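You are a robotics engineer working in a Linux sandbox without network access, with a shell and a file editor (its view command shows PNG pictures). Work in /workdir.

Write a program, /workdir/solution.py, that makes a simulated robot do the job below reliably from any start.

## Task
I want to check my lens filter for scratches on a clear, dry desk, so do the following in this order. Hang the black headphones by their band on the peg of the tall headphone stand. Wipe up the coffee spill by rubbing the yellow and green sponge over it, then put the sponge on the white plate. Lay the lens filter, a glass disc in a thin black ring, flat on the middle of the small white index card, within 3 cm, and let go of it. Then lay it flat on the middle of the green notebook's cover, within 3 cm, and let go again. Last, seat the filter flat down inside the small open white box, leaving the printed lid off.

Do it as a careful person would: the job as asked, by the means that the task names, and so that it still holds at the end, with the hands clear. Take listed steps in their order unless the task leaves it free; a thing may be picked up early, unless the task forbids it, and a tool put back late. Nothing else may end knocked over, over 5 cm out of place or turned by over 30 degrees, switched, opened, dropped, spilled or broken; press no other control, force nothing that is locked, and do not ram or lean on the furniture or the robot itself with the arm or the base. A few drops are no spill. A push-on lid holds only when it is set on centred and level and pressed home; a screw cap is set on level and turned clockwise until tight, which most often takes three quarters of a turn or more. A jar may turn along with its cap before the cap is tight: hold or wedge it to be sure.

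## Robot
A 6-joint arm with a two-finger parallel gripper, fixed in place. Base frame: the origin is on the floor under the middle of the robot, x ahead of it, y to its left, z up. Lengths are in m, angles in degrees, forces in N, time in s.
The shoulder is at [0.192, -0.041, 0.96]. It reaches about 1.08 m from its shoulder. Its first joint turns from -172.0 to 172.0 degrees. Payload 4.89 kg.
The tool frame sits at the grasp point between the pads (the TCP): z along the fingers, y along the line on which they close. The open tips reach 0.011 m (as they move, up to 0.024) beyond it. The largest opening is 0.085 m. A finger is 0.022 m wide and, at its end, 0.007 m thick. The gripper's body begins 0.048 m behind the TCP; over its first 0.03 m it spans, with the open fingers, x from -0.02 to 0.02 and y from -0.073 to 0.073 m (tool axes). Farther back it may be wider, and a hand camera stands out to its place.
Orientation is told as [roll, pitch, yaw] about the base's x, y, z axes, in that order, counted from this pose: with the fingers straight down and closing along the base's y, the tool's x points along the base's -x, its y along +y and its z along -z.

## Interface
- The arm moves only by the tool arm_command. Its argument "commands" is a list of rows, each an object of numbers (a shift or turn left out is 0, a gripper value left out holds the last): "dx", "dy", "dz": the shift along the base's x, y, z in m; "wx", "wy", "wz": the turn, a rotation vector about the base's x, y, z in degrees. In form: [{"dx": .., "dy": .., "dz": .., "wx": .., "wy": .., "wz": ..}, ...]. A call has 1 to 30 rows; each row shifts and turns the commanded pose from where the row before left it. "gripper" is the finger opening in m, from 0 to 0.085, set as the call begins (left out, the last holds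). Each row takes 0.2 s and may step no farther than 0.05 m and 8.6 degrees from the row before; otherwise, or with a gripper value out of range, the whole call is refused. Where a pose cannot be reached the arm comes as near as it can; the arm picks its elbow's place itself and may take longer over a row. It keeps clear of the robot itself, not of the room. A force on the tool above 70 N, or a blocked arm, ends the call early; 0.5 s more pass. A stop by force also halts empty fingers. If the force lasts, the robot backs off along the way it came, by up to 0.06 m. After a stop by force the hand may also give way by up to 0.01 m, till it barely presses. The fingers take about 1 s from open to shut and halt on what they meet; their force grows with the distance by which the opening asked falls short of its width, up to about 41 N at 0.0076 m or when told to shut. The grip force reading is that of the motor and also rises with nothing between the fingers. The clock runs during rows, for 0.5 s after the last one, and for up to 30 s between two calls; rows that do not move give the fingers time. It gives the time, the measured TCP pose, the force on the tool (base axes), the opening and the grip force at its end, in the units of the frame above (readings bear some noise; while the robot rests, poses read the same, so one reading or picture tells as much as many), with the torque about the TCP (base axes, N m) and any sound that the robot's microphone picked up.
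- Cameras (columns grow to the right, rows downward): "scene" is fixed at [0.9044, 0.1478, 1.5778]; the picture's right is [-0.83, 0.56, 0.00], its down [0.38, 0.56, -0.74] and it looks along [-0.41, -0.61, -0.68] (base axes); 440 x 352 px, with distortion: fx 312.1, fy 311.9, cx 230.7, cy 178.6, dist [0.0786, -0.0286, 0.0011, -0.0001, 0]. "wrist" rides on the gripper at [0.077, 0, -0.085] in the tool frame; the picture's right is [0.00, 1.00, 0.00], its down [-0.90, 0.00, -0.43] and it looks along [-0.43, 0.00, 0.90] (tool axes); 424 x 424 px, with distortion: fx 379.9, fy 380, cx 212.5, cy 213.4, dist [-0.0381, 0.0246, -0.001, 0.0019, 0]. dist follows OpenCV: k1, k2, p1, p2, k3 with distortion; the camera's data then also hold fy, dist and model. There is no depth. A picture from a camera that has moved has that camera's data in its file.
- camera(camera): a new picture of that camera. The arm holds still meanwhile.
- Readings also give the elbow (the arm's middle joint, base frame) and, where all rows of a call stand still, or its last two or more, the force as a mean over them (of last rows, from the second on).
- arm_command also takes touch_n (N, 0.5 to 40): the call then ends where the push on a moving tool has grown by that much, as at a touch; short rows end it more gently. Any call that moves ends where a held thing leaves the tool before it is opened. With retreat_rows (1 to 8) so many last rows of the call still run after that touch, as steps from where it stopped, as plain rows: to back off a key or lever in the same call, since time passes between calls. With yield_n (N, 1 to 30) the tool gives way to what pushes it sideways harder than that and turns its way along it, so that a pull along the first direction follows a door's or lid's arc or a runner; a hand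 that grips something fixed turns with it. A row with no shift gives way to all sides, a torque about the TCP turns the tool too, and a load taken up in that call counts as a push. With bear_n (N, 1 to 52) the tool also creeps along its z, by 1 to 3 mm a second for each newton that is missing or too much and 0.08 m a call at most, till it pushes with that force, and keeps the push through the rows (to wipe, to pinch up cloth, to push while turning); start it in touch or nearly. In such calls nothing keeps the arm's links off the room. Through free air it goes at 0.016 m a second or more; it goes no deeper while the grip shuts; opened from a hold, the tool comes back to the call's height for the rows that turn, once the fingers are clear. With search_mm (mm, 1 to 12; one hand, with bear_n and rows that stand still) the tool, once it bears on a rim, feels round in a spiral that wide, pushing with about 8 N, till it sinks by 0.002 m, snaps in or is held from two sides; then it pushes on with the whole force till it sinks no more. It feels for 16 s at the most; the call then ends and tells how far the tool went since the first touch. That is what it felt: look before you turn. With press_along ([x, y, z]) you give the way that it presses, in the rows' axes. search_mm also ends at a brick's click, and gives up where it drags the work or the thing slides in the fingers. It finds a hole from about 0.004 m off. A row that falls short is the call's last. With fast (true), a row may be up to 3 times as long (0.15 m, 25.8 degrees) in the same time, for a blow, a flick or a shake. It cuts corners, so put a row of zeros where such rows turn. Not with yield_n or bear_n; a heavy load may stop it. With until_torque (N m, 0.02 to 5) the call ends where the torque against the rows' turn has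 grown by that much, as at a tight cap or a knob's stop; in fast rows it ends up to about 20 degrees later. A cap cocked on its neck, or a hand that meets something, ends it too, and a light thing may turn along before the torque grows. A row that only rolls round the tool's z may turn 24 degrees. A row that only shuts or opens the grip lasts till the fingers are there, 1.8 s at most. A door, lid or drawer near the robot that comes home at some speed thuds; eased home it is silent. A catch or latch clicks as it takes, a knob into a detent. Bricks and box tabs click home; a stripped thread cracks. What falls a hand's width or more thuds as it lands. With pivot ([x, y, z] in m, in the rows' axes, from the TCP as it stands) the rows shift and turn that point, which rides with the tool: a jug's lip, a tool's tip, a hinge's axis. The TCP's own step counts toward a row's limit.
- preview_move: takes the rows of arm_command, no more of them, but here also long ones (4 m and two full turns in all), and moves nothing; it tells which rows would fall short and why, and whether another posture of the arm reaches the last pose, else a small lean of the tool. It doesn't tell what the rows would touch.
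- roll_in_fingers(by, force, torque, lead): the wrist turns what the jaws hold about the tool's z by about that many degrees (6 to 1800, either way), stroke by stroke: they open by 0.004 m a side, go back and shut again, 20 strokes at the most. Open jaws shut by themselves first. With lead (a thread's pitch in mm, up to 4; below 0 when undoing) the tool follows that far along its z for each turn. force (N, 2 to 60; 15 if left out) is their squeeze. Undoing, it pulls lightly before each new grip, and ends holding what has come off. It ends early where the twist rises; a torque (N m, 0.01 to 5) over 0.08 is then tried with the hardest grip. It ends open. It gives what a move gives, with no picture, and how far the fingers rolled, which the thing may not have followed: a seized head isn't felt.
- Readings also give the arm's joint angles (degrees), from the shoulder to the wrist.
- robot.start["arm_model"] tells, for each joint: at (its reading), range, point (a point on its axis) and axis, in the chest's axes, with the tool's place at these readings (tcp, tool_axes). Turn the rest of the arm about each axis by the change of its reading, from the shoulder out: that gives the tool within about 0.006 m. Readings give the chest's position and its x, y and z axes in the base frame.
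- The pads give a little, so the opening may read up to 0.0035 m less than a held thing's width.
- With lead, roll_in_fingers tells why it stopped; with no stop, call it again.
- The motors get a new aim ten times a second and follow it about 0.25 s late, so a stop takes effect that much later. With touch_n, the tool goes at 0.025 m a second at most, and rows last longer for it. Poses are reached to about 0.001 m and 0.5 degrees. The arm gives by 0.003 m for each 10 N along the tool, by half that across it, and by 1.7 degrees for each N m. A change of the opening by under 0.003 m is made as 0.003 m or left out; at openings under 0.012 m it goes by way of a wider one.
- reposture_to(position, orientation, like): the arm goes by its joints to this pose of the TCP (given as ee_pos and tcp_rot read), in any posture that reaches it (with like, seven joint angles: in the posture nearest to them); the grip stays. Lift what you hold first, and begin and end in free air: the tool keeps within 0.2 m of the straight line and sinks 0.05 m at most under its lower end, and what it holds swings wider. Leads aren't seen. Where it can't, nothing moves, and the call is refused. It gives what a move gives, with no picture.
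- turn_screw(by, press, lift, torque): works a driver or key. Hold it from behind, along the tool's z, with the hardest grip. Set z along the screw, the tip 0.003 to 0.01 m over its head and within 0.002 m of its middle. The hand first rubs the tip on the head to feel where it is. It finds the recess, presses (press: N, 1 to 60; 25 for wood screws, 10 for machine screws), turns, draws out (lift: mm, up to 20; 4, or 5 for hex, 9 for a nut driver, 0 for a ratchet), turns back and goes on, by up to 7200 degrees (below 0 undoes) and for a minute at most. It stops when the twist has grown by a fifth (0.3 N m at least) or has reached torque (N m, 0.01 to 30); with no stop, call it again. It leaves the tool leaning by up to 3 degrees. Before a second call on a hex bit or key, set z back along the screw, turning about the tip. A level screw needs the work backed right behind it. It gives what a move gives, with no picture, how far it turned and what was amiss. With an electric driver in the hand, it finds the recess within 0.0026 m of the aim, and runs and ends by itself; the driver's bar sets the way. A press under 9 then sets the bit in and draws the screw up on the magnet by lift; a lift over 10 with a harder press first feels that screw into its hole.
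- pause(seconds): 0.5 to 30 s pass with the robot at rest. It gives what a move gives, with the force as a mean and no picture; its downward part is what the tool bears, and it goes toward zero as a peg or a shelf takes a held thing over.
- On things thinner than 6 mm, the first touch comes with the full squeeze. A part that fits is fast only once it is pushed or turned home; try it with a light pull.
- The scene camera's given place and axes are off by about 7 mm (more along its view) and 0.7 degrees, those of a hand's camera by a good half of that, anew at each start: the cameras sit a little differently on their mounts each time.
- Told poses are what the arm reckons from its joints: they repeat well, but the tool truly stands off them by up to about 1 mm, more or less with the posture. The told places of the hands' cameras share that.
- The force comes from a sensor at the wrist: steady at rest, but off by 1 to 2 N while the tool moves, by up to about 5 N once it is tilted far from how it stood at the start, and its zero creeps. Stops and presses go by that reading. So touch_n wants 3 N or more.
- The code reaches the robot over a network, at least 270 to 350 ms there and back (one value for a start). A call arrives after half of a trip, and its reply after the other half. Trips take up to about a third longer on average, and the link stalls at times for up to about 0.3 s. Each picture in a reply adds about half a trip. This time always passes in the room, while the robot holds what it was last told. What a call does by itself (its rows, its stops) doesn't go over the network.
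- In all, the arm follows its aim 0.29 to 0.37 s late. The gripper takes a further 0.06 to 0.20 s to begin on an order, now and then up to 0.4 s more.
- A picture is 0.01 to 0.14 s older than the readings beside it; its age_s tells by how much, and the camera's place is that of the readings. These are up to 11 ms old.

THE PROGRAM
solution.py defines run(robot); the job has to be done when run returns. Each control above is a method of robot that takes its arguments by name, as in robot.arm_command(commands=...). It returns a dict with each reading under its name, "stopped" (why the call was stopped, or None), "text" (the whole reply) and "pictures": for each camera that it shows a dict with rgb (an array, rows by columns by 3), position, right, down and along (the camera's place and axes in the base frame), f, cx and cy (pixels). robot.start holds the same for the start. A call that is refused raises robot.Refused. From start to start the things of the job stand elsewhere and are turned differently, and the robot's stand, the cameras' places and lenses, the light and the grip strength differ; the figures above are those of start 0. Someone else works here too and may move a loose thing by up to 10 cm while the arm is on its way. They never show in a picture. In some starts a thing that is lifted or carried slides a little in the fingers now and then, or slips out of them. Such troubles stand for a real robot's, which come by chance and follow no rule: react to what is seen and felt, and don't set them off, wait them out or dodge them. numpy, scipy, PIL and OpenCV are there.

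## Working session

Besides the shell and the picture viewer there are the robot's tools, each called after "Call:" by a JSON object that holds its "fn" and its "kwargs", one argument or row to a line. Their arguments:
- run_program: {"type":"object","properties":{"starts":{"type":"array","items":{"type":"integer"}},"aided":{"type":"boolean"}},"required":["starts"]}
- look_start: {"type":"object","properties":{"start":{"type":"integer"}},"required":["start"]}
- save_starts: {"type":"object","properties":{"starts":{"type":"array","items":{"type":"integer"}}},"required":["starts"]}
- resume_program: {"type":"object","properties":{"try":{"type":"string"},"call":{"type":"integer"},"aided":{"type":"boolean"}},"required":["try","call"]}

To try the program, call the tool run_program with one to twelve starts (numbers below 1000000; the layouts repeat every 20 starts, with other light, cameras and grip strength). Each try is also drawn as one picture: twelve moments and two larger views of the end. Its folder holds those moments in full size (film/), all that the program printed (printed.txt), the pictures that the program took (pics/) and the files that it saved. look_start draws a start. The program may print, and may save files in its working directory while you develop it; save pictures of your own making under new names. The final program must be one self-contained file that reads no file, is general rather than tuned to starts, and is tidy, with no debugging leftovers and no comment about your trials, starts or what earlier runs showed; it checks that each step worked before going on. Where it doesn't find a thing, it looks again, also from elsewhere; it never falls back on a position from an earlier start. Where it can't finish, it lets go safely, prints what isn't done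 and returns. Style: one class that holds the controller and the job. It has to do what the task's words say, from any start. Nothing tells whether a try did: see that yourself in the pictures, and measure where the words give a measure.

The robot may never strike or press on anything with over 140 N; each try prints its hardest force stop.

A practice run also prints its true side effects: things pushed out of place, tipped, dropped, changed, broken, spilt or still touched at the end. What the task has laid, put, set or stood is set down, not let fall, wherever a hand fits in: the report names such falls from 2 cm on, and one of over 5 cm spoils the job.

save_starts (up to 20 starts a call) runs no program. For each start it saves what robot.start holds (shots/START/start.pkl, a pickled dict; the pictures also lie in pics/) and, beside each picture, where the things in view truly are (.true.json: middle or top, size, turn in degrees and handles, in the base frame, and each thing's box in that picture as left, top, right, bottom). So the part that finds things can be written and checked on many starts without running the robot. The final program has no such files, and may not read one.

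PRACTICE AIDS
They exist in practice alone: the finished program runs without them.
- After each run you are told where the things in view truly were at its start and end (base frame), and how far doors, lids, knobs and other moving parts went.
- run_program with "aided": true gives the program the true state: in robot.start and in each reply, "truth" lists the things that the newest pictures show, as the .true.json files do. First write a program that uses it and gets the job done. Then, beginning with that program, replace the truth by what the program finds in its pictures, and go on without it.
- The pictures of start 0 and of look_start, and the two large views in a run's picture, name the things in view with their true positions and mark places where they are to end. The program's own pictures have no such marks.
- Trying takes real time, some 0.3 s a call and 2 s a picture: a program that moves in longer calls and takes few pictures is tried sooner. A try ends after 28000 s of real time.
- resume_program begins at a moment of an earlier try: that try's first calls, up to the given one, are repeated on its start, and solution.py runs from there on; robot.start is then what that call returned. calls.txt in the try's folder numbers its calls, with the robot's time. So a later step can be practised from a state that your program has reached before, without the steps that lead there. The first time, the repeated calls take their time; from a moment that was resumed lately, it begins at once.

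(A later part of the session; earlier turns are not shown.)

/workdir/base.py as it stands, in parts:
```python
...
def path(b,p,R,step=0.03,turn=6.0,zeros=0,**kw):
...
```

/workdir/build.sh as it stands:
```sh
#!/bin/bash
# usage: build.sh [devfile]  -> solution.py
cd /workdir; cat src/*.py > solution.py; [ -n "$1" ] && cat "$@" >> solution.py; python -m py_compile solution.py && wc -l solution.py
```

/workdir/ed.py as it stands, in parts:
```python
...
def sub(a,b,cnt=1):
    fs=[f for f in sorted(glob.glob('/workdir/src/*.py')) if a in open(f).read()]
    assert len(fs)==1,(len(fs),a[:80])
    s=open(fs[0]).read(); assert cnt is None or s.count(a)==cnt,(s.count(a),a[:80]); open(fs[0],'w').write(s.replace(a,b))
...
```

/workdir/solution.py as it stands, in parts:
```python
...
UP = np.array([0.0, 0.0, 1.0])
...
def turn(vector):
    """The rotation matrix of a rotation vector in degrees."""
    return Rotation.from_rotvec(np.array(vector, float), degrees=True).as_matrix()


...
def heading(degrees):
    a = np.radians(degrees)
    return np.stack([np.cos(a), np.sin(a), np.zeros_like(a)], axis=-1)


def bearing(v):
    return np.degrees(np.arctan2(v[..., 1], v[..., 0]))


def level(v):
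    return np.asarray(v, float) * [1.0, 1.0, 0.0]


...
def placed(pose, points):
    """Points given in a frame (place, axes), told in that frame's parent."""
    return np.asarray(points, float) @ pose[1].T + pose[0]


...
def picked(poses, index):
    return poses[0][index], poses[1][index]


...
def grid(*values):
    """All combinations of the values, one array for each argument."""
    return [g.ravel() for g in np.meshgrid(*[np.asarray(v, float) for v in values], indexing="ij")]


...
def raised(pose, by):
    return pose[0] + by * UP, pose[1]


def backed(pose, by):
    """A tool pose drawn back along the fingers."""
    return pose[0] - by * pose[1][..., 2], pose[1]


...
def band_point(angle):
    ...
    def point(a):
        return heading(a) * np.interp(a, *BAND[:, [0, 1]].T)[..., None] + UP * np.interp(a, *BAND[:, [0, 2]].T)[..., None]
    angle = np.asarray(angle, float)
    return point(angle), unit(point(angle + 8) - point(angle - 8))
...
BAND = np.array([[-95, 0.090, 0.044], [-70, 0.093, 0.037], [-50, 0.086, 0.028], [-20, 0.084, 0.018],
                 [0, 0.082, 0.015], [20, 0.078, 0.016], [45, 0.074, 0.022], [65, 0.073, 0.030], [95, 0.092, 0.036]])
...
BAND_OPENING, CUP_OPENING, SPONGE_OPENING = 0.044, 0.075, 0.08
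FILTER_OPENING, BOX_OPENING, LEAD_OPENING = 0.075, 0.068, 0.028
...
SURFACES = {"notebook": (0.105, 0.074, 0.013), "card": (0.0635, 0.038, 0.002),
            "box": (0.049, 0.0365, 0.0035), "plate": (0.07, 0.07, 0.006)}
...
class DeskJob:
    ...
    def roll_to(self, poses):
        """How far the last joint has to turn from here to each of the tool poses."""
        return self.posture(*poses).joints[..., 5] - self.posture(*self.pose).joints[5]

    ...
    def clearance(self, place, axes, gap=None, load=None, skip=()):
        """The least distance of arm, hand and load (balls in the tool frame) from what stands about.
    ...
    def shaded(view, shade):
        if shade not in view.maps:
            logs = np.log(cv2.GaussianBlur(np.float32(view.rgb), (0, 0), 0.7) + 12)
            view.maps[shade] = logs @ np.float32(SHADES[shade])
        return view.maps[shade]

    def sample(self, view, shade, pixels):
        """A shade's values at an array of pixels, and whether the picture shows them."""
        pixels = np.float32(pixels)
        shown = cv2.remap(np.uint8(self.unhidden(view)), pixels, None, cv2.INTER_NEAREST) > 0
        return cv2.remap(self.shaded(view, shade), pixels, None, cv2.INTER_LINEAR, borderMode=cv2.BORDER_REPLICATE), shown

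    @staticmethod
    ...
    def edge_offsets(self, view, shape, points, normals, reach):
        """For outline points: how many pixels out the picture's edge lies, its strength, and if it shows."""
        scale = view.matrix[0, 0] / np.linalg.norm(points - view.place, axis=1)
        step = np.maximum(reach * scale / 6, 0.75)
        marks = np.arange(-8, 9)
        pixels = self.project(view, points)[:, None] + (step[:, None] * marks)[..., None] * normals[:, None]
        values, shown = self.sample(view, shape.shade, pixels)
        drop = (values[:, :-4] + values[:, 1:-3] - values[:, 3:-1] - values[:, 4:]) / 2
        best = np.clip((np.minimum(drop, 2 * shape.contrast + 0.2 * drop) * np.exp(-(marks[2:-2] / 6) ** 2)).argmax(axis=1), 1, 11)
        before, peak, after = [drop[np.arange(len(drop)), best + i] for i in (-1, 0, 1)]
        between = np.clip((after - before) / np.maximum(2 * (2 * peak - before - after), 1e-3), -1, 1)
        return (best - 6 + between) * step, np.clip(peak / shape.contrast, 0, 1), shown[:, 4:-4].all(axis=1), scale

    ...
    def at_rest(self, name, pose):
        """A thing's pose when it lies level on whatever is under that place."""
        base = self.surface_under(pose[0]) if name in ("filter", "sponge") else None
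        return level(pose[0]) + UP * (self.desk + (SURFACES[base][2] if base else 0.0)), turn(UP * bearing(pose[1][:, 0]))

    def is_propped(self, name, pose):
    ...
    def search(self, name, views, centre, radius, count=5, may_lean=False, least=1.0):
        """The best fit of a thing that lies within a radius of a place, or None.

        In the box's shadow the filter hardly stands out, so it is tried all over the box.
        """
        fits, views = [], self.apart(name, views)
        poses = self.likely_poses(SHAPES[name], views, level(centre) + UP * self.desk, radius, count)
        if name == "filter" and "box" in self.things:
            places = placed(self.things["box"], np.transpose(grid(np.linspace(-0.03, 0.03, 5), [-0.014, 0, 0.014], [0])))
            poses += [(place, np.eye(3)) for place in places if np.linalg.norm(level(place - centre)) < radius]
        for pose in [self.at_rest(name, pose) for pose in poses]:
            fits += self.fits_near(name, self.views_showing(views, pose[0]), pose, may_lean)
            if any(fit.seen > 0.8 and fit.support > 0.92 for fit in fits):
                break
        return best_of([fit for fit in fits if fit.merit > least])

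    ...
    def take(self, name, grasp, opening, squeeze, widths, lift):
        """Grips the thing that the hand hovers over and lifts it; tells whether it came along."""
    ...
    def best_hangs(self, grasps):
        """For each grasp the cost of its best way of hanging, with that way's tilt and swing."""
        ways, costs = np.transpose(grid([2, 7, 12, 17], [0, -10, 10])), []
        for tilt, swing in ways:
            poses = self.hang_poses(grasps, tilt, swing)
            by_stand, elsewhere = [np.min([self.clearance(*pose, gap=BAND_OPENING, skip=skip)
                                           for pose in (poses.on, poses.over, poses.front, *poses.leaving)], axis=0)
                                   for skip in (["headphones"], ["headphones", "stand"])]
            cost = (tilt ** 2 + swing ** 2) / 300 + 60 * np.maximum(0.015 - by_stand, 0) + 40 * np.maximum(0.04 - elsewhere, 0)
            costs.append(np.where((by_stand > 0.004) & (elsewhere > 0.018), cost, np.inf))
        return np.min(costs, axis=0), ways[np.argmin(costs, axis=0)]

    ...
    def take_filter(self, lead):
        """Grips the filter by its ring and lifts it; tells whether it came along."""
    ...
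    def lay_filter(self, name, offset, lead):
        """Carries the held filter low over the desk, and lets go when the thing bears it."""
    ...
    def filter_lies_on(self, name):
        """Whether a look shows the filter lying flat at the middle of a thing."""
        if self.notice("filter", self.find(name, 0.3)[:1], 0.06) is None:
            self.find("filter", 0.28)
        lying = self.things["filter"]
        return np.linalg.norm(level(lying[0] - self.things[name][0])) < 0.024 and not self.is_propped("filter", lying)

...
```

```bash
cd /workdir && cat src/70_wipe.py src/80_filter.py src/90_job.py
```

```text
    # ------------------------------------------------------------------ sponge

    def find_spill(self, views):
        """The places that the coffee covers: the brownest broad patch on the desk."""
        places = self.lattice(level(self.shoulder) + UP * self.desk, 1.05, 0.004)
        brown, shown = self.bare_desk_map(views, "brown", places)
        inside = inside_by(self.desk_outline, places)
        excess = (brown - np.median(brown[shown & (inside > 0)])) * shown
        broad = cv2.blur(excess, (17, 17)) * (inside > 0)
        peak = np.unravel_index(broad.argmax(), broad.shape)
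        if broad[peak] < 0.3:
            return None
        wet = cv2.morphologyEx(np.uint8(cv2.blur(excess, (3, 3)) > 0.5 * broad[peak]), cv2.MORPH_OPEN, disc(5))
        return places[largest_patch(wet * (np.linalg.norm(places - places[peak], axis=-1) < 0.14))]

    def coffee_left(self, spill):
        """The places in and about the spill that still look wet, or else those that can't be seen."""
        places = self.lattice(spill.mean(axis=0), 0.16, 0.002)
        near = distances(places, spill, 0.02) < 0.012
        views, unseen = [], near
        while len(views) < 4 and unseen.sum() > 0.04 * near.sum():
            view = self.look_at(places[unseen].mean(axis=0), 0.4, views, slant=12.0, above_centre=20.0)
            if view is None:
                break
            views.append(view)
            brown, shown = self.bare_desk_map(views, "brown", places)
            unseen = near & ~shown
        if unseen.sum() > 0.3 * near.sum():
            return places[unseen]
        excess = cv2.blur((brown - np.median(brown[shown])) * shown, (3, 3))
        return places[cv2.morphologyEx(np.uint8(near & (excess > 0.28)), cv2.MORPH_OPEN, disc(3)) > 0]

    def pose_on_plate(self, grasp):
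        """The best tool pose for setting the sponge on the plate with this grasp, and its cost."""
        yaw, side, off = grid(np.arange(0, 360, 15), np.arange(0, 360, 60), [0.0, 0.012])
        middle = self.things["plate"][0] + UP * SURFACES["plate"][2]
        poses = compose((middle + heading(side) * off[:, None], turn(yaw[:, None] * UP)), grasp)
        room = np.min([self.clearance(*pose, gap=SPONGE_OPENING, skip=["plate", "sponge"])
                       for pose in (poses, raised(poses, 0.05), backed(poses, 0.1))], axis=0)
        costs = 40 * off + 60 * np.maximum(0.045 - room, 0) + np.abs(self.posture(*poses).joints[:, 5]) / 600
        costs[room < 0.018] = np.inf
        return picked(poses, costs.argmin()), costs.min()

    def plan_sponge_grasp(self):
        """A grasp across the sponge's width, leaning along its length if the plate cannot be reached else."""
        side, lean = grid([0, 180], np.arange(-30, 31, 10))
        own = UP * (0.024 + 0.00016 * np.abs(lean))[:, None], self.leaning(heading(side), lean)
        poses = compose(self.things["sponge"], own)
        skip = ["sponge", self.surface_under(self.things["sponge"][0])]
        room = np.min([self.clearance(*pose, gap=SPONGE_OPENING, skip=skip)
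                       for pose in (poses, backed(poses, 0.12))], axis=0)
        costs = ((lean / 25) ** 2 + 50 * np.maximum(0.02 - room, 0) + np.abs(self.posture(*poses).joints[:, 5]) / 400
                 + [self.pose_on_plate(picked(own, i))[1] for i in range(len(lean))])
        costs[room < 0.001] = np.inf
        return Record(own=picked(own, costs.argmin()), hover=0.12) if np.isfinite(costs.min()) else None

    def take_sponge(self):
        for _ in range(5):
            if self.held:
                return
            grasp = self.line_up("sponge", self.plan_sponge_grasp)
            if grasp is None:
                raise RuntimeError("the sponge lies where the hand cannot take it")
            self.take("sponge", grasp, SPONGE_OPENING, 0.04, (0.0403, 0.05), 0.04)
        if not self.held:
            raise RuntimeError("the sponge would not stay in the hand")

    def room_for_sponge(self, wet, margin, cell=0.002):
        """The sponge's best turn for the wet places, where its middle may then go, and what it leaves out."""
        places = self.lattice(wet.mean(axis=0), 0.24, cell)
        free = distances(places + 0.015 * UP, np.vstack([self.clutter, self.shoulder]), 0.03) - 0.01
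        for name in self.things:
            if name != "sponge":
                free = np.minimum(free, -inside_by(self.skin_of(name), places))
        spots = tuple(np.int32(np.round((wet - places[0, 0]) / cell))[:, [1, 0]].T)
        ways = []

        def left_out(region, footprint):
            swept = cv2.dilate(np.uint8(region), cv2.morphologyEx(footprint, cv2.MORPH_OPEN, disc(13)))
            return wet[(swept[spots] == 0) & (free[spots] > 0.002)]

        for yaw in np.arange(0.0, 360.0, 6.0):
            square = self.lattice(0 * UP, 0.056, cell) @ turn(UP * yaw)
            footprint = np.uint8(np.all(np.abs(square[..., :2]) < SPONGE_SIZE / 2, axis=-1))
            allowed = cv2.dilate(np.uint8(free < margin), footprint) == 0
            nearest = places[allowed][cKDTree(places[allowed]).query(thinned(wet, 0.012))[1]]
            poses = compose((nearest, np.tile(turn(UP * yaw), (len(nearest), 1, 1))), inverse(self.hold))
            room = self.clearance(*poses, skip=["notebook", "plate", "card"]).min()
            if room > 0.008:
                cost = (60 * len(left_out(allowed, footprint)) / len(wet) + 30 * max(0.03 - room, 0)
                        + abs(self.roll_to(poses).mean()) / 500)
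                ways.append(Record(cost=cost, axes=turn(UP * yaw), footprint=footprint, allowed=allowed, nearest=nearest))
        if not ways:
            raise RuntimeError("the sponge cannot be brought to the spill")
        return changed(min(ways, key=lambda way: way.cost), places=places, cell=cell, left_out=left_out)

    def plan_loops(self, wet):
        """Tool poses along loops over the wet places, well clear of other things; and the places left out."""
        room = self.room_for_sponge(wet, 0.009)
        region = np.uint8(room.allowed & (inside_by(grown(room.nearest, 0.008), room.places) > 0))
        broad = cv2.morphologyEx(region, cv2.MORPH_OPEN, disc(11))
        largest = np.uint8(largest_patch(broad if broad.any() else region))
        depth = cv2.distanceTransform(largest, cv2.DIST_L2, 5) * room.cell
        way = []
        for inset in np.arange(0.0, depth.max(), 0.022):
            contours = cv2.findContours(np.uint8(depth > inset), cv2.RETR_EXTERNAL, cv2.CHAIN_APPROX_NONE)[0]
            loop = room.places[tuple(cv2.approxPolyDP(max(contours, key=len), 1.0, True)[:, 0, ::-1].T)]
            first = np.linalg.norm(loop - (way[-1] if way else self.place), axis=1).argmin()
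            way += [*loop[first:], *loop[:first + 1]]
        poses = [compose((place, room.axes), inverse(self.hold)) for place in way[::-1] + way[1:]]
        return poses, room.left_out(largest, room.footprint)

    def plan_strokes(self, wet):
        """Tool poses for strokes from the middle of the spill out to the wet places and back.

        They may come close to other things, since they go toward them and cannot drag them along.
        """
        room = self.room_for_sponge(wet, 0.002)
        depth = cv2.distanceTransform(np.uint8(room.allowed), cv2.DIST_L2, 5) * room.cell
        fitness = np.minimum(depth, 0.03) - 0.3 * np.linalg.norm(room.places - self.spill.mean(axis=0), axis=-1)
        way = [room.places[room.allowed][fitness[room.allowed].argmax()]]
        for end in thinned(room.nearest, 0.024):
            cells = np.int32(np.round((np.linspace(way[0], end, 12)[:-1] - room.places[0, 0]) / room.cell))
            if room.allowed[cells[:, 1], cells[:, 0]].all():
                way += [end, end, end + 0.02 * unit(way[0] - end), end, end, way[0]]
        return [compose((place, room.axes), inverse(self.hold)) for place in way]

    def rub(self, poses):
        """Presses the sponge on the desk and moves it through the poses; tells whether it kept its seat."""
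        seated = (self.travel(raised(poses[0], 0.04)) and self.lower(0.06) and self.held
                  and abs(self.place[2] - poses[0][0][2]) < 0.015)
        if seated:
            self.press_through(poses, 6.0, 0.012)
        self.shift(0.04 * UP, 0.01)
        return seated and self.held

    def wipe_spill(self):
        """Rubs over the spill and a margin round it, then over what was left out or still looks wet."""
        wet, looped = thinned(grown(self.spill, 0.006), 0.004), False
        for attempt in range(8):
            if not self.held:
                for name in ("plate", "notebook"):
                    self.find(name, 0.4)
                self.take_sponge()
            poses, missed = (self.plan_strokes(wet), []) if looped else self.plan_loops(wet)
            if not self.rub(poses):
                self.put_back()
                continue
            looped, wet = True, missed
            if len(wet) <= 3:
                wet = self.coffee_left(self.spill)
                if len(wet) < (10 if attempt < 4 else 50):
                    return
        raise RuntimeError("some coffee is left")

    def lay_sponge(self):
        """Carries the held sponge to the plate, and lets go when the plate's floor bears it."""
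        pose, cost = self.pose_on_plate(inverse(self.hold))
        if not np.isfinite(cost):
            self.put_back()
            return False
        if not (self.travel(raised(pose, 0.05)) and self.still_there("plate", self.photograph())):
            return False
        if self.lower(0.07) and self.held and self.place[2] < pose[0][2] + 0.015:
            self.lay_down(SPONGE_OPENING)
            return True
        self.shift(0.05 * UP)
        return False

    def put_sponge_on_plate(self):
        for _ in range(6):
            self.find("plate", 0.36)
            self.take_sponge()
            if self.lay_sponge():
                if self.notice("sponge", self.find("plate", 0.36), 0.06) is None:
                    self.find("sponge")
                if np.linalg.norm(level(self.things["sponge"][0] - self.things["plate"][0])) < 0.03:
                    return
        raise RuntimeError("the sponge would not stay on the plate")

    # ------------------------------------------------------------------ lens filter

    def middle_of(self, name):
        return self.things[name][0] + UP * SURFACES[name][2]

    def lead_near(self, views, centre):
        """The places about a centre where the pictures show a long, dark cable."""
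        places = self.lattice(centre + 0.002 * UP, 0.11, 0.001)
        dark, shown = self.desk_map(views[:1], "dark", places)
        ridge = cv2.morphologyEx(np.where(shown, dark, dark.max()), cv2.MORPH_TOPHAT, disc(11))
        shown &= np.linalg.norm(level(places - self.things["filter"][0]), axis=-1) > 0.036
        strokes = cv2.morphologyEx(np.uint8(shown & (ridge > 0.5)), cv2.MORPH_OPEN, disc(3))
        _, labels, sizes, _ = cv2.connectedComponentsWithStats(strokes)
        return places[(labels > 0) & (np.hypot(sizes[:, 2], sizes[:, 3]) > 60)[labels]]

    def lead_moves(self, name, lead, aside):
        """Ways to pinch the lead, so far along it from a thing's middle, and to lay it beside that thing."""
        middle = self.middle_of(name)
        spot = lead[np.linalg.norm(lead - middle, axis=1).argmin()]
        for step in (aside, 0.0):
            near = lead[np.linalg.norm(lead - spot, axis=1) < 0.022]
            along = np.linalg.svd(level(near - near.mean(axis=0)), full_matrices=False)[2][0]
            along *= np.sign(np.cross(UP, along) @ (middle - self.shoulder))
            spot = lead[np.linalg.norm(lead - spot - step * along, axis=1).argmin()]
        spot, across = level(near.mean(axis=0)) + UP * middle[2], np.cross(UP, along)
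        facing, side, far, lean, swing = grid([-1, 1], [1, -1], [0.1, 0.085, 0.07, 0.055], [0, 15, 30, 45], [0, -25, 25])
        axes = self.leaning(along * facing[:, None], 0 * lean)
        pinches = spot - self.tip_length(LEAD_OPENING) * axes[..., 2], axes
        tips = spot + across * (side * far - across @ (spot - middle))[:, None] + UP * (0.011 + lean[:, None] / 1e4)
        axes = turn(UP * swing[:, None]) @ turn(along * lean[:, None]) @ axes
        ends = tips - self.tip_length(0.0) * axes[..., 2], axes
        room = np.min([self.clearance(*pose, gap=LEAD_OPENING, skip=[name, "card", "notebook"])
                       for pose in (pinches, raised(pinches, 0.04), ends, raised(ends, 0.02), backed(ends, 0.06))], axis=0)
        costs = ((side < 0) - 20 * far + (lean / 38) ** 3 + np.abs(swing) / 60 + 16 * abs(aside) + 50 * np.maximum(0.025 - room, 0)
                 + np.abs(self.roll_to(pinches)) / 600)
        return [Record(cost=costs[i], pinch=picked(pinches, i), end=picked(ends, i)) for i in np.flatnonzero(room > 0.005)]

    def move_lead(self, name, lead):
        """Pinches the lead where it crosses a thing's middle, and lays it aside."""
        moves = [move for aside in (0.0, -0.025, 0.025) for move in self.lead_moves(name, lead, aside)]
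        for move in sorted(moves, key=lambda move: move.cost)[:20]:
            if self.travel(raised(move.pinch, 0.04), gripper=LEAD_OPENING):
                if self.shift(-0.028 * UP) and self.lower(0.018):
                    self.shift(0.0018 * UP)
                    self.grip(0.0)
                    self.follow([raised(move.pinch, 0.025), raised(move.end, 0.015), move.end], 0.008, 3.0, touch_n=6)
                    self.grip(0.018)
                self.shift(-0.06 * self.axes[:, 2])
                return

    def free_place_on(self, name):
        """A place for the filter near a thing's middle, and the lead near it, which is moved if in the way."""
        side, off = grid(np.arange(0, 360, 30), [0.0, 0.005, 0.01, 0.015, 0.02])
        for allowed in (0.006, 0.011, 0.011, 0.021):
            lead = self.lead_near(self.find(name, 0.3), self.middle_of(name))
            if name == "box" or not len(lead):
                return 0 * UP, lead
            offsets = heading(side) * off[:, None]
            free = distances(level(self.middle_of(name) + offsets), level(lead), 0.045)
            usable = (free > 0.036) & (off < allowed)
            if usable.any():
                return offsets[np.where(usable, off - 0.6 * free, np.inf).argmin()], lead
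            self.move_lead(name, lead)
        raise RuntimeError(f"the headphones' lead lies across the {name}")

    def finger_costs(self, poses, rest, lead):
        """How ill the open fingers fit at these tool poses, round a filter that rests at that place."""
        base = self.surface_under(rest)
        room = np.min([self.clearance(*pose, gap=FILTER_OPENING, skip=["filter", base])
                       for pose in (poses, backed(poses, 0.11))], axis=0)
        closing = poses[1][..., 1]
        tips = np.stack([rest + closing * out + np.cross(closing, UP) * side
                         for out in (-0.043, -0.032, 0.032, 0.043) for side in (-0.011, 0.0, 0.011)], axis=1)
        costs = 60 * np.maximum(0.015 - room, 0) + np.abs(self.roll_to(poses)) / 400 + 300 * closing[:, 2] ** 2
        if len(lead):
            costs += 400 * (0.012 - distances(level(tips), level(lead), 0.012).min(axis=1))
        if base:
            spare = np.min(SURFACES[base][:2] - np.abs(within(self.things[base], tips)[..., :2]), axis=(1, 2))
            costs += 500 * np.maximum(0.006 - spare, 0)
        if base == "box":
            costs += 100 * (closing @ self.things["box"][1][:, 1]) ** 2
        return np.where(room > 0.001, costs, np.inf)

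    def plan_filter_grasp(self, lead):
        """The fingers' tips on either side of the filter, level with its underside and clear of the box's walls."""
        lying = self.things["filter"]
        yaw, lean = grid(np.arange(0, 360, 5), [0, -10, 10, -20, 20])
        axes = self.leaning(heading(yaw), lean)
        tips = UP * 0.011 * np.abs(np.sin(np.radians(lean)))[:, None] + 0.6 * self.off_middle() @ lying[1]
        own = tips - self.tip_length(FILTER_OPENING) * axes[..., 2], axes
        poses = backed(compose(lying, own), 0.005 if self.is_propped("filter", lying) else 0.0)
        costs = self.finger_costs(poses, lying[0] + 0.6 * self.off_middle(), lead) + np.abs(lean) / 8
        return Record(own=picked(own, costs.argmin()), hover=0.11) if np.isfinite(costs.min()) else None

    def reach_filter(self, goal):
        """Brings the open tips down beside the filter, feeling for the surface if it lies flat on one."""
        if not (self.follow([backed(goal, 0.055)]) and self.follow([raised(goal, 0.012)], 0.01, touch_n=5)):
            return False
        if self.is_propped("filter", self.things["filter"]):
            return self.follow([goal], 0.004, touch_n=3) or self.shift(0.003 * UP)
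        if self.lower(0.02) and self.place[2] < goal[0][2] + 0.0035:
            self.things["filter"] = raised(self.things["filter"], self.place[2] - goal[0][2])
            return self.shift(0.0052 * UP)
        return False

    def off_middle(self):
        """For a filter in the box: the way to the box's middle, along its length."""
        along = self.things["box"][1][:, 0]
        inside = self.surface_under(self.things["filter"][0]) == "box"
        return inside * along * (along @ (self.things["box"][0] - self.things["filter"][0]))

    def lies_askew_in_box(self):
        """Whether the filter lies in the box so that the fingers find no room beside it."""
        lying = self.things["filter"]
        return (self.surface_under(lying[0]) == "box"
                and (self.is_propped("filter", lying) or np.linalg.norm(self.off_middle()) > 0.005))

    def nudge_filter(self):
        """With the fingers shut, pushes the filter off the box's rim, or draws it to the middle by its ring."""
        lying = self.things["filter"]
        propped = self.is_propped("filter", lying)
        way = unit(level(self.things["box"][0] - lying[0] + 0.1 * lying[1][:, 2]) if propped else self.off_middle())
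        tips = level(lying[0] + way * (-0.046 if propped else 0.025)) + UP * (self.desk + BOX_HEIGHT + 0.0025)
        axes = self.leaning(np.cross(UP, [way, -way]), np.zeros(2))
        starts = tips - self.tip_length(0.0) * axes[..., 2], axes
        for start in [picked(starts, i) for i in np.argsort(np.abs(self.roll_to(starts)))]:
            if self.travel(raised(start, 0.035), gripper=0.0):
                if self.follow([start], 0.004, touch_n=5):
                    if propped:
                        self.shift(0.045 * way, 0.004, touch_n=5)
                    elif self.lower(0.03, step=0.002):
                        self.press_through([(self.place + self.off_middle(), self.axes)], 5.0, 0.003)
                self.shift(0.06 * UP)
                return

    def find_filter(self):
        """Finds the filter and what it lies on; gives the lead near it."""
        views = self.find("filter", 0.28)
        base = self.surface_under(self.things["filter"][0])
        if base and self.notice(base, views) is None:
            self.find(base)
        return self.lead_near(views, self.things["filter"][0])

    def take_filter(self, lead):
        """Grips the filter by its ring and lifts it; tells whether it came along."""
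        grasp = self.line_up("filter", lambda: self.plan_filter_grasp(lead))
        if grasp is None:
            return False
        goal = compose(self.things["filter"], grasp.own)
        opening = BOX_OPENING if self.surface_under(goal[0]) == "box" else FILTER_OPENING
        self.grip(opening)
        if self.reach_filter(goal) and self.close_on("filter", 0.055, (0.0563, 0.063)):
            self.shift(0.045 * UP, 0.008)
        if not self.held:
            self.grip(opening)
            self.follow([backed(goal, grasp.hover)], 0.015)
        return bool(self.held)

    def pose_for_filter(self, place, lead):
        """The best tool pose for laying the held filter at a place, or None."""
        yaw = bearing(self.things["box"][1][:, 0]) + np.arange(0.0, 360.0, 2.0)
        poses = compose((place, turn(yaw[:, None] * UP)), inverse(self.hold))
        costs = self.finger_costs(poses, place, lead)
        return picked(poses, costs.argmin()) if np.isfinite(costs.min()) else None

    def lay_filter(self, name, offset, lead):
        """Carries the held filter low over the desk, and lets go when the thing bears it."""
        pose = self.pose_for_filter(self.middle_of(name) + offset, lead)
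        if not pose or not self.travel(raised(pose, 0.05), skip=["notebook", "card"]):
            return False
        view = self.photograph()
        if not self.still_there(name, view):
            return False
        self.centre_hold(view)
        pose = self.pose_for_filter(self.middle_of(name) + offset, lead)
        if pose and self.follow([raised(pose, 0.045)], 0.01):
            if self.lower(0.055) and self.held and self.place[2] < pose[0][2] + 0.014:
                self.lay_down(BOX_OPENING if name == "box" else FILTER_OPENING)
                return True
        self.shift(0.04 * UP, 0.008)
        return False

    def centre_hold(self, view):
        """Corrects the hold for a filter that has slid along the pads."""
        bare = changed(view, load=[], maps={})
        fit = self.fit(SHAPES["filter"], [bare], compose(self.pose, self.hold), ON_DESK[:2], stiffness=1.0)
        if fit.support > 0.6:
            self.hold = compose(inverse(self.pose), fit.pose)

    def filter_lies_on(self, name):
        """Whether a look shows the filter lying flat at the middle of a thing."""
        if self.notice("filter", self.find(name, 0.3)[:1], 0.06) is None:
            self.find("filter", 0.28)
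        lying = self.things["filter"]
        return np.linalg.norm(level(lying[0] - self.things[name][0])) < 0.024 and not self.is_propped("filter", lying)

    def move_filter(self, name):
        for _ in range(7):
            offset, lead = self.free_place_on(name)
            lead_by_filter = self.find_filter()
            if not self.lies_askew_in_box():
                if self.take_filter(lead_by_filter) and self.lay_filter(name, offset, lead) and self.filter_lies_on(name):
                    return
                self.put_back()
            elif name != "box" or self.is_propped("filter", self.things["filter"]):
                self.nudge_filter()
            else:
                break
        if not self.filter_lies_on(name):
            raise RuntimeError(f"the filter could not be laid at the middle of the {name}")

    # ------------------------------------------------------------------ the job

    def look_around(self):
        self.leave_mast()
        views = self.take_stock()
        self.spill = self.find_spill(views)
        if self.spill is None:
            self.spill = self.find_spill(views + self.survey(8.0))
        if self.spill is None:
            raise RuntimeError("no spill was seen")

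    def clear_off(self):
        """Sets down what is held and lifts the hand clear of everything."""
        try:
            self.put_back()
        except RuntimeError:
            self.set_down(self.place[2] - self.desk)
        for rise in (0.15, 0.1, 0.05):
            if self.travel(raised(self.pose, rise)):
                return

    def work(self):
        steps = [("look over the desk", self.look_around),
                 ("hang up the headphones", self.hang_headphones),
                 ("wipe up the spill", self.wipe_spill),
                 ("put the sponge on the plate", self.put_sponge_on_plate),
                 ("lay the filter on the card", lambda: self.move_filter("card")),
                 ("lay the filter on the notebook", lambda: self.move_filter("notebook")),
                 ("seat the filter in the box", lambda: self.move_filter("box"))]
        for done, (_, step) in enumerate(steps):
            try:
                step()
            except Exception as trouble:
                print(f"Not done: {', '.join(name for name, _ in steps[done:])} ({trouble}).")
                self.clear_off()
                return
        print("All steps are done.")


def run(robot):
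    DeskJob(robot).work()
```

```bash
cd /workdir && cat dev.py audit.py ed.py; awk 'length>120 {print FILENAME": "FNR": "length}' src/*.py
```

```text
# ---- practice-only hooks
import pickle as _pk, resource as _res, traceback as _tb, sys as _sys
_log = open('log.txt', 'w'); _views = open('views.pkl', 'wb'); _n = [0]; _LIMIT = [1e9]
def _say(*a):
    print(*a, file=_log, flush=True)
def _who():
    return '<'.join(f.name for f in _tb.extract_stack()[-3:-9:-1] if f.name not in ('follow', 'shift', '_w', '_command_d', '<listcomp>', 'look_from'))
_photo, _cmd, _notice, _search = DeskJob.photograph, DeskJob.command, DeskJob.notice, DeskJob.search
def _photograph(self):
    v = _photo(self); v.index = _n[0]; _n[0] += 1
    _pk.dump(dict(view=v, who=_who(), things=dict(self.things), held=self.held, hold=self.hold, desk=self.desk, err=self.mount_error,
                  clutter=self.clutter, desk_outline=self.desk_outline, time=self.reply['time'], truth=_truth[0]), _views); _views.flush()
    _say('PIC', v.index, _who()); return v
def _command(self, rows, **o):
    if self.reply['time'] > _LIMIT[0]: raise RuntimeError('dev time limit')
    ok = _cmd(self, rows, **o); r = self.reply
    _say('%.1f' % r['time'], _who(), len(rows), o or '', 'p', np.round(self.place, 4), 'F', r['contact_force'], 'gap', r['finger_gap'], r['gripper_force'], 'q', np.int32(r['joint angles'])[[0, 1, 3, 4, 5, 6]],
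         '' if ok else 'STOP ' + str(r['stopped']), [l for l in r['text'].split('\n') if 'reach' in l or 'sound' in l or 'heard' in l] or '')
    return ok
def _notice2(self, name, *a, **k):
    m = _notice(self, name, *a, **k); _say('  notice', name, None if m is None else round(float(m), 4), np.round(self.things[name][0], 4), round(float(bearing(self.things[name][1][:, 0]))), 'PROPPED %.0f' % np.degrees(np.arccos(min(1, self.things[name][1][2, 2]))) if self.is_propped(name, self.things[name]) else '', 'OVER' if name == 'headphones' and self.shapes[name] is OVERTURNED[name] else ''); return m
def _search2(self, name, *a, **k):
    f = _search(self, name, *a, **k); _say('  search', name, f and (round(float(f.support), 2), round(float(f.seen), 2), np.round(f.pose[0], 3))); return f
DeskJob.photograph, DeskJob.command, DeskJob.notice, DeskJob.search = _photograph, _command, _notice2, _search2
_truth = [None]; _init, _fit, _hold = DeskJob.__init__, DeskJob.fit, DeskJob.check_hold
class _Spy:
    def __init__(s, r): s._r = r
    def __getattr__(s, k): return getattr(s._r, k)
    def camera(s, **k):
        o = s._r.camera(**k); _truth[0] = o.get('truth'); return o
def _init2(self, robot): _init(self, _Spy(robot))
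def _fit2(self, *a, **k):
    f = _fit(self, *a, **k); w = _sys._getframe(1).f_code.co_name
    if w not in ('search', '<genexpr>', 'notice', '<listcomp>', 'fits_near', 'fit_stand'):
        _say('  fit', w + ('' if w != 'still_there' else ' ' * 0),  round(float(f.support), 2), round(float(f.seen), 2), 'shift', np.round(within(a[2], f.pose[0]) * 1000, 1), 'turn', np.round(turn_of(a[2][1].T @ f.pose[1]), 1), _sys._getframe(1).f_locals.get('name', ''), _sys._getframe(2).f_code.co_name)
    return f
DeskJob.__init__, DeskJob.fit = _init2, _fit2
_cl = DeskJob.coffee_left
def _cl2(self, spill):
    w = _cl(self, spill); _say('  coffee_left', len(w), 'of', len(spill) * 4); return w
DeskJob.coffee_left = _cl2
_pw, _ps = DeskJob.plan_loops, DeskJob.plan_strokes
def _pw2(self, wet):
    r = _pw(self, wet); _say('  plan_wiping', len(wet), 'missed', len(r[1])); return r
def _ps2(self, wet):
    r = _ps(self, wet); _say('  plan_wiping strokes', len(wet), len(r)); return r
DeskJob.plan_loops, DeskJob.plan_strokes = _pw2, _ps2
_co = DeskJob.clear_off
def _co2(self): _say('TRACE', _tb.format_exc()); _co(self)
DeskJob.clear_off = _co2
import sys,re,glob,collections; from tools import *
def audit(dr):
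    n=int(dr.split('start')[-1]); L=open(dr+'/log.txt').read().split('\n'); out=[]
    cnt=collections.Counter(); 
    for l in L:
        t=l.split(' ')[0]
        if l.startswith('DROP'): out.append(l)
        if l.startswith('TRACE') or 'Error' in l: out.append(l[:150])
        if 'STOP' in l and not re.match(r'\S+ lower<',l): out.append(f"{t} {l.split(' ')[1][:40]} STOP"+l.split('STOP')[1][:70])
        if re.match(r'\S+ lower<',l) and 'force on the tool' not in l: out.append(f"{t} {l.split(' ')[1][:40]} no touch"+l.split('STOP')[-1][-70:])
        if re.search("sound|heard",l): out.append(t+' '+l[l.rindex('['):][:90])
        m=re.match(r'  notice (\w+) (\S+)',l)
        if m and (m[2]=='None' or float(m[2])>0.008 or 'PROPPED' in l or 'OVER' in l): out.append(f'notice {m[1]} {m[2]} '+l.split(']')[-1])
        if 'coffee_left' in l and ' of ' in l: cnt['left '+l.split()[1]]+=1
        if '  plan_wiping' in l: cnt['wipe']+=1
        if 'grip<close_on' in l: cnt['grip '+('filter' if 'take_filter' in l else 'sponge' if 'sponge' in l else 'cup' if 'move_head' in l else 'band')]+=1
        if re.search('grip<move_lead.*0.0}',l): cnt['lead']+=1
        m=re.match(r'  fit (\w+) (\S+) (\S+)',l)
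        if m and float(m[2])<dict(check_hold=.8,face_peg=.7,hang_on_peg=.45,still_there=.75,centre_hold=.8).get(m[1],0): out.append('weak'+l[5:])
    tr=[]; seen=set()
    for d in shots(dr):
        if not d['truth'] or d['held'] or 'find<move_filter' not in d['who']: continue
        T={t['name']:t for t in d['truth']}; f=T.get('lens filter')
        if not f: continue
        for nm,z in(('index card',.765),('notebook',.776),('lens box',.767)):
            if nm in T and nm not in seen:
                c=T[nm].get('centre',T[nm].get('top')); e=np.hypot(f['centre'][0]-c[0],f['centre'][1]-c[1])
                if e<.05: seen.add(nm); tr.append(f"{nm.split()[-1][:4]} {e*1000:.0f}mm dz{(f['centre'][2]-z)*1000:.0f}"+(f" tilt{f['tilt']}" if f.get('tilt') else ''))
    print(n,dict(cnt),tr); 
    for o in out: print('     ',o)
for dr in sorted(glob.glob(f'/workdir/runs/{sys.argv[1]}_start*')): audit(dr)
import glob
def sub(a,b,cnt=1):
    fs=[f for f in sorted(glob.glob('/workdir/src/*.py')) if a in open(f).read()]
    assert len(fs)==1,(len(fs),a[:80])
    s=open(fs[0]).read(); assert cnt is None or s.count(a)==cnt,(s.count(a),a[:80]); open(fs[0],'w').write(s.replace(a,b))
def method(name,new):
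    """replace a whole method (with its decorator kept) by new text"""
    import re
    fs=[f for f in sorted(glob.glob('/workdir/src/*.py')) if f'    def {name}(' in open(f).read()]; assert len(fs)==1,(name,fs)
    s=open(fs[0]).read(); i=s.index(f'\n    def {name}(')+1
    m=re.search(r'\n\n(    def |    @|    # ---|\ndef )',s[i:]); k=i+m.start()+1 if m else len(s)
    open(fs[0],'w').write(s[:i]+new.strip('\n')+'\n'+s[k:] if new.strip() else s[:i]+s[k+1:])
src/10_shapes.py: 14: 122
src/40_find.py: 15: 122
src/40_find.py: 107: 131
src/40_find.py: 163: 122
src/40_find.py: 214: 121
src/60_head.py: 21: 127
src/70_wipe.py: 93: 122
src/80_filter.py: 27: 121
src/80_filter.py: 34: 123
src/80_filter.py: 35: 131
src/80_filter.py: 37: 123
src/80_filter.py: 203: 122
```

```bash
cd /workdir && cat > tmp/e1.py <<'EOF'
import sys; sys.path.insert(0,'/workdir')
from ed import *
sub('self.take("sponge", grasp, SPONGE_OPENING, 0.04, (0.0403, 0.05), 0.04)','self.take("sponge", grasp, SPONGE_OPENING, 0.04, (0.036, 0.05), 0.04)')
sub('''        return heading(a) * np.interp(a, *BAND[:, [0, 1]].T)[..., None] + UP * np.interp(a, *BAND[:, [0, 2]].T)[..., None]
''','''        radius, height = [np.interp(a, BAND[:, 0], BAND[:, column])[..., None] for column in (1, 2)]
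        return heading(a) * radius + UP * height
''')
sub('''        return cv2.remap(self.shaded(view, shade), pixels, None, cv2.INTER_LINEAR, borderMode=cv2.BORDER_REPLICATE), shown
''','''        values = cv2.remap(self.shaded(view, shade), pixels, None, cv2.INTER_LINEAR, borderMode=cv2.BORDER_REPLICATE)
        return values, shown
''')
sub('''        best = np.clip((np.minimum(drop, 2 * shape.contrast + 0.2 * drop) * np.exp(-(marks[2:-2] / 6) ** 2)).argmax(axis=1), 1, 11)
''','''        appeal = np.minimum(drop, 2 * shape.contrast + 0.2 * drop) * np.exp(-(marks[2:-2] / 6) ** 2)
        best = np.clip(appeal.argmax(axis=1), 1, 11)
''')
sub('''        return level(pose[0]) + UP * (self.desk + (SURFACES[base][2] if base else 0.0)), turn(UP * bearing(pose[1][:, 0]))
''','''        height = self.desk + (SURFACES[base][2] if base else 0.0)
        return level(pose[0]) + UP * height, turn(UP * bearing(pose[1][:, 0]))
''')
sub('''            places = placed(self.things["box"], np.transpose(grid(np.linspace(-0.03, 0.03, 5), [-0.014, 0, 0.014], [0])))
''','''            spots = np.transpose(grid(np.linspace(-0.03, 0.03, 5), [-0.014, 0, 0.014], [0]))
            places = placed(self.things["box"], spots)
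''')
sub('''            cost = (tilt ** 2 + swing ** 2) / 300 + 60 * np.maximum(0.015 - by_stand, 0) + 40 * np.maximum(0.04 - elsewhere, 0)
''','''            cost = ((tilt ** 2 + swing ** 2) / 300 + 60 * np.maximum(0.015 - by_stand, 0)
                    + 40 * np.maximum(0.04 - elsewhere, 0))
''')
sub('''                ways.append(Record(cost=cost, axes=turn(UP * yaw), footprint=footprint, allowed=allowed, nearest=nearest))
''','''                ways.append(Record(cost=cost, axes=turn(UP * yaw), footprint=footprint, allowed=allowed,
                                   nearest=nearest))
''')
sub('''        facing, side, far, lean, swing = grid([-1, 1], [1, -1], [0.1, 0.085, 0.07, 0.055], [0, 15, 30, 45], [0, -25, 25])
''','''        facing, side, far, lean, swing = grid([-1, 1], [1, -1], [0.1, 0.085, 0.07, 0.055], [0, 15, 30, 45],
                                              [0, -25, 25])
''')
sub('''        room = np.min([self.clearance(*pose, gap=LEAD_OPENING, skip=[name, "card", "notebook"])
                       for pose in (pinches, raised(pinches, 0.04), ends, raised(ends, 0.02), backed(ends, 0.06))], axis=0)
        costs = ((side < 0) - 20 * far + (lean / 38) ** 3 + np.abs(swing) / 60 + 16 * abs(aside) + 50 * np.maximum(0.025 - room, 0)
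                 + np.abs(self.roll_to(pinches)) / 600)
        return [Record(cost=costs[i], pinch=picked(pinches, i), end=picked(ends, i)) for i in np.flatnonzero(room > 0.005)]
''','''        stations = pinches, raised(pinches, 0.04), ends, raised(ends, 0.02), backed(ends, 0.06)
        room = np.min([self.clearance(*pose, gap=LEAD_OPENING, skip=[name, "card", "notebook"])
                       for pose in stations], axis=0)
        costs = ((side < 0) - 20 * far + (lean / 38) ** 3 + np.abs(swing) / 60 + 16 * abs(aside)
                 + 50 * np.maximum(0.025 - room, 0) + np.abs(self.roll_to(pinches)) / 600)
        return [Record(cost=costs[i], pinch=picked(pinches, i), end=picked(ends, i))
                for i in np.flatnonzero(room > 0.005)]
''')
sub('''                if self.take_filter(lead_by_filter) and self.lay_filter(name, offset, lead) and self.filter_lies_on(name):
                    return
''','''                laid = self.take_filter(lead_by_filter) and self.lay_filter(name, offset, lead)
                if laid and self.filter_lies_on(name):
                    return
''')
EOF
python tmp/e1.py && awk 'length>120 {print FILENAME": "FNR": "length}' src/*.py; ./build.sh dev.py; python -m pyflakes solution.py 2>&1 | head; cp -r src src_035
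```

```text
1785 solution.py
python3.13: No module named pyflakes
```

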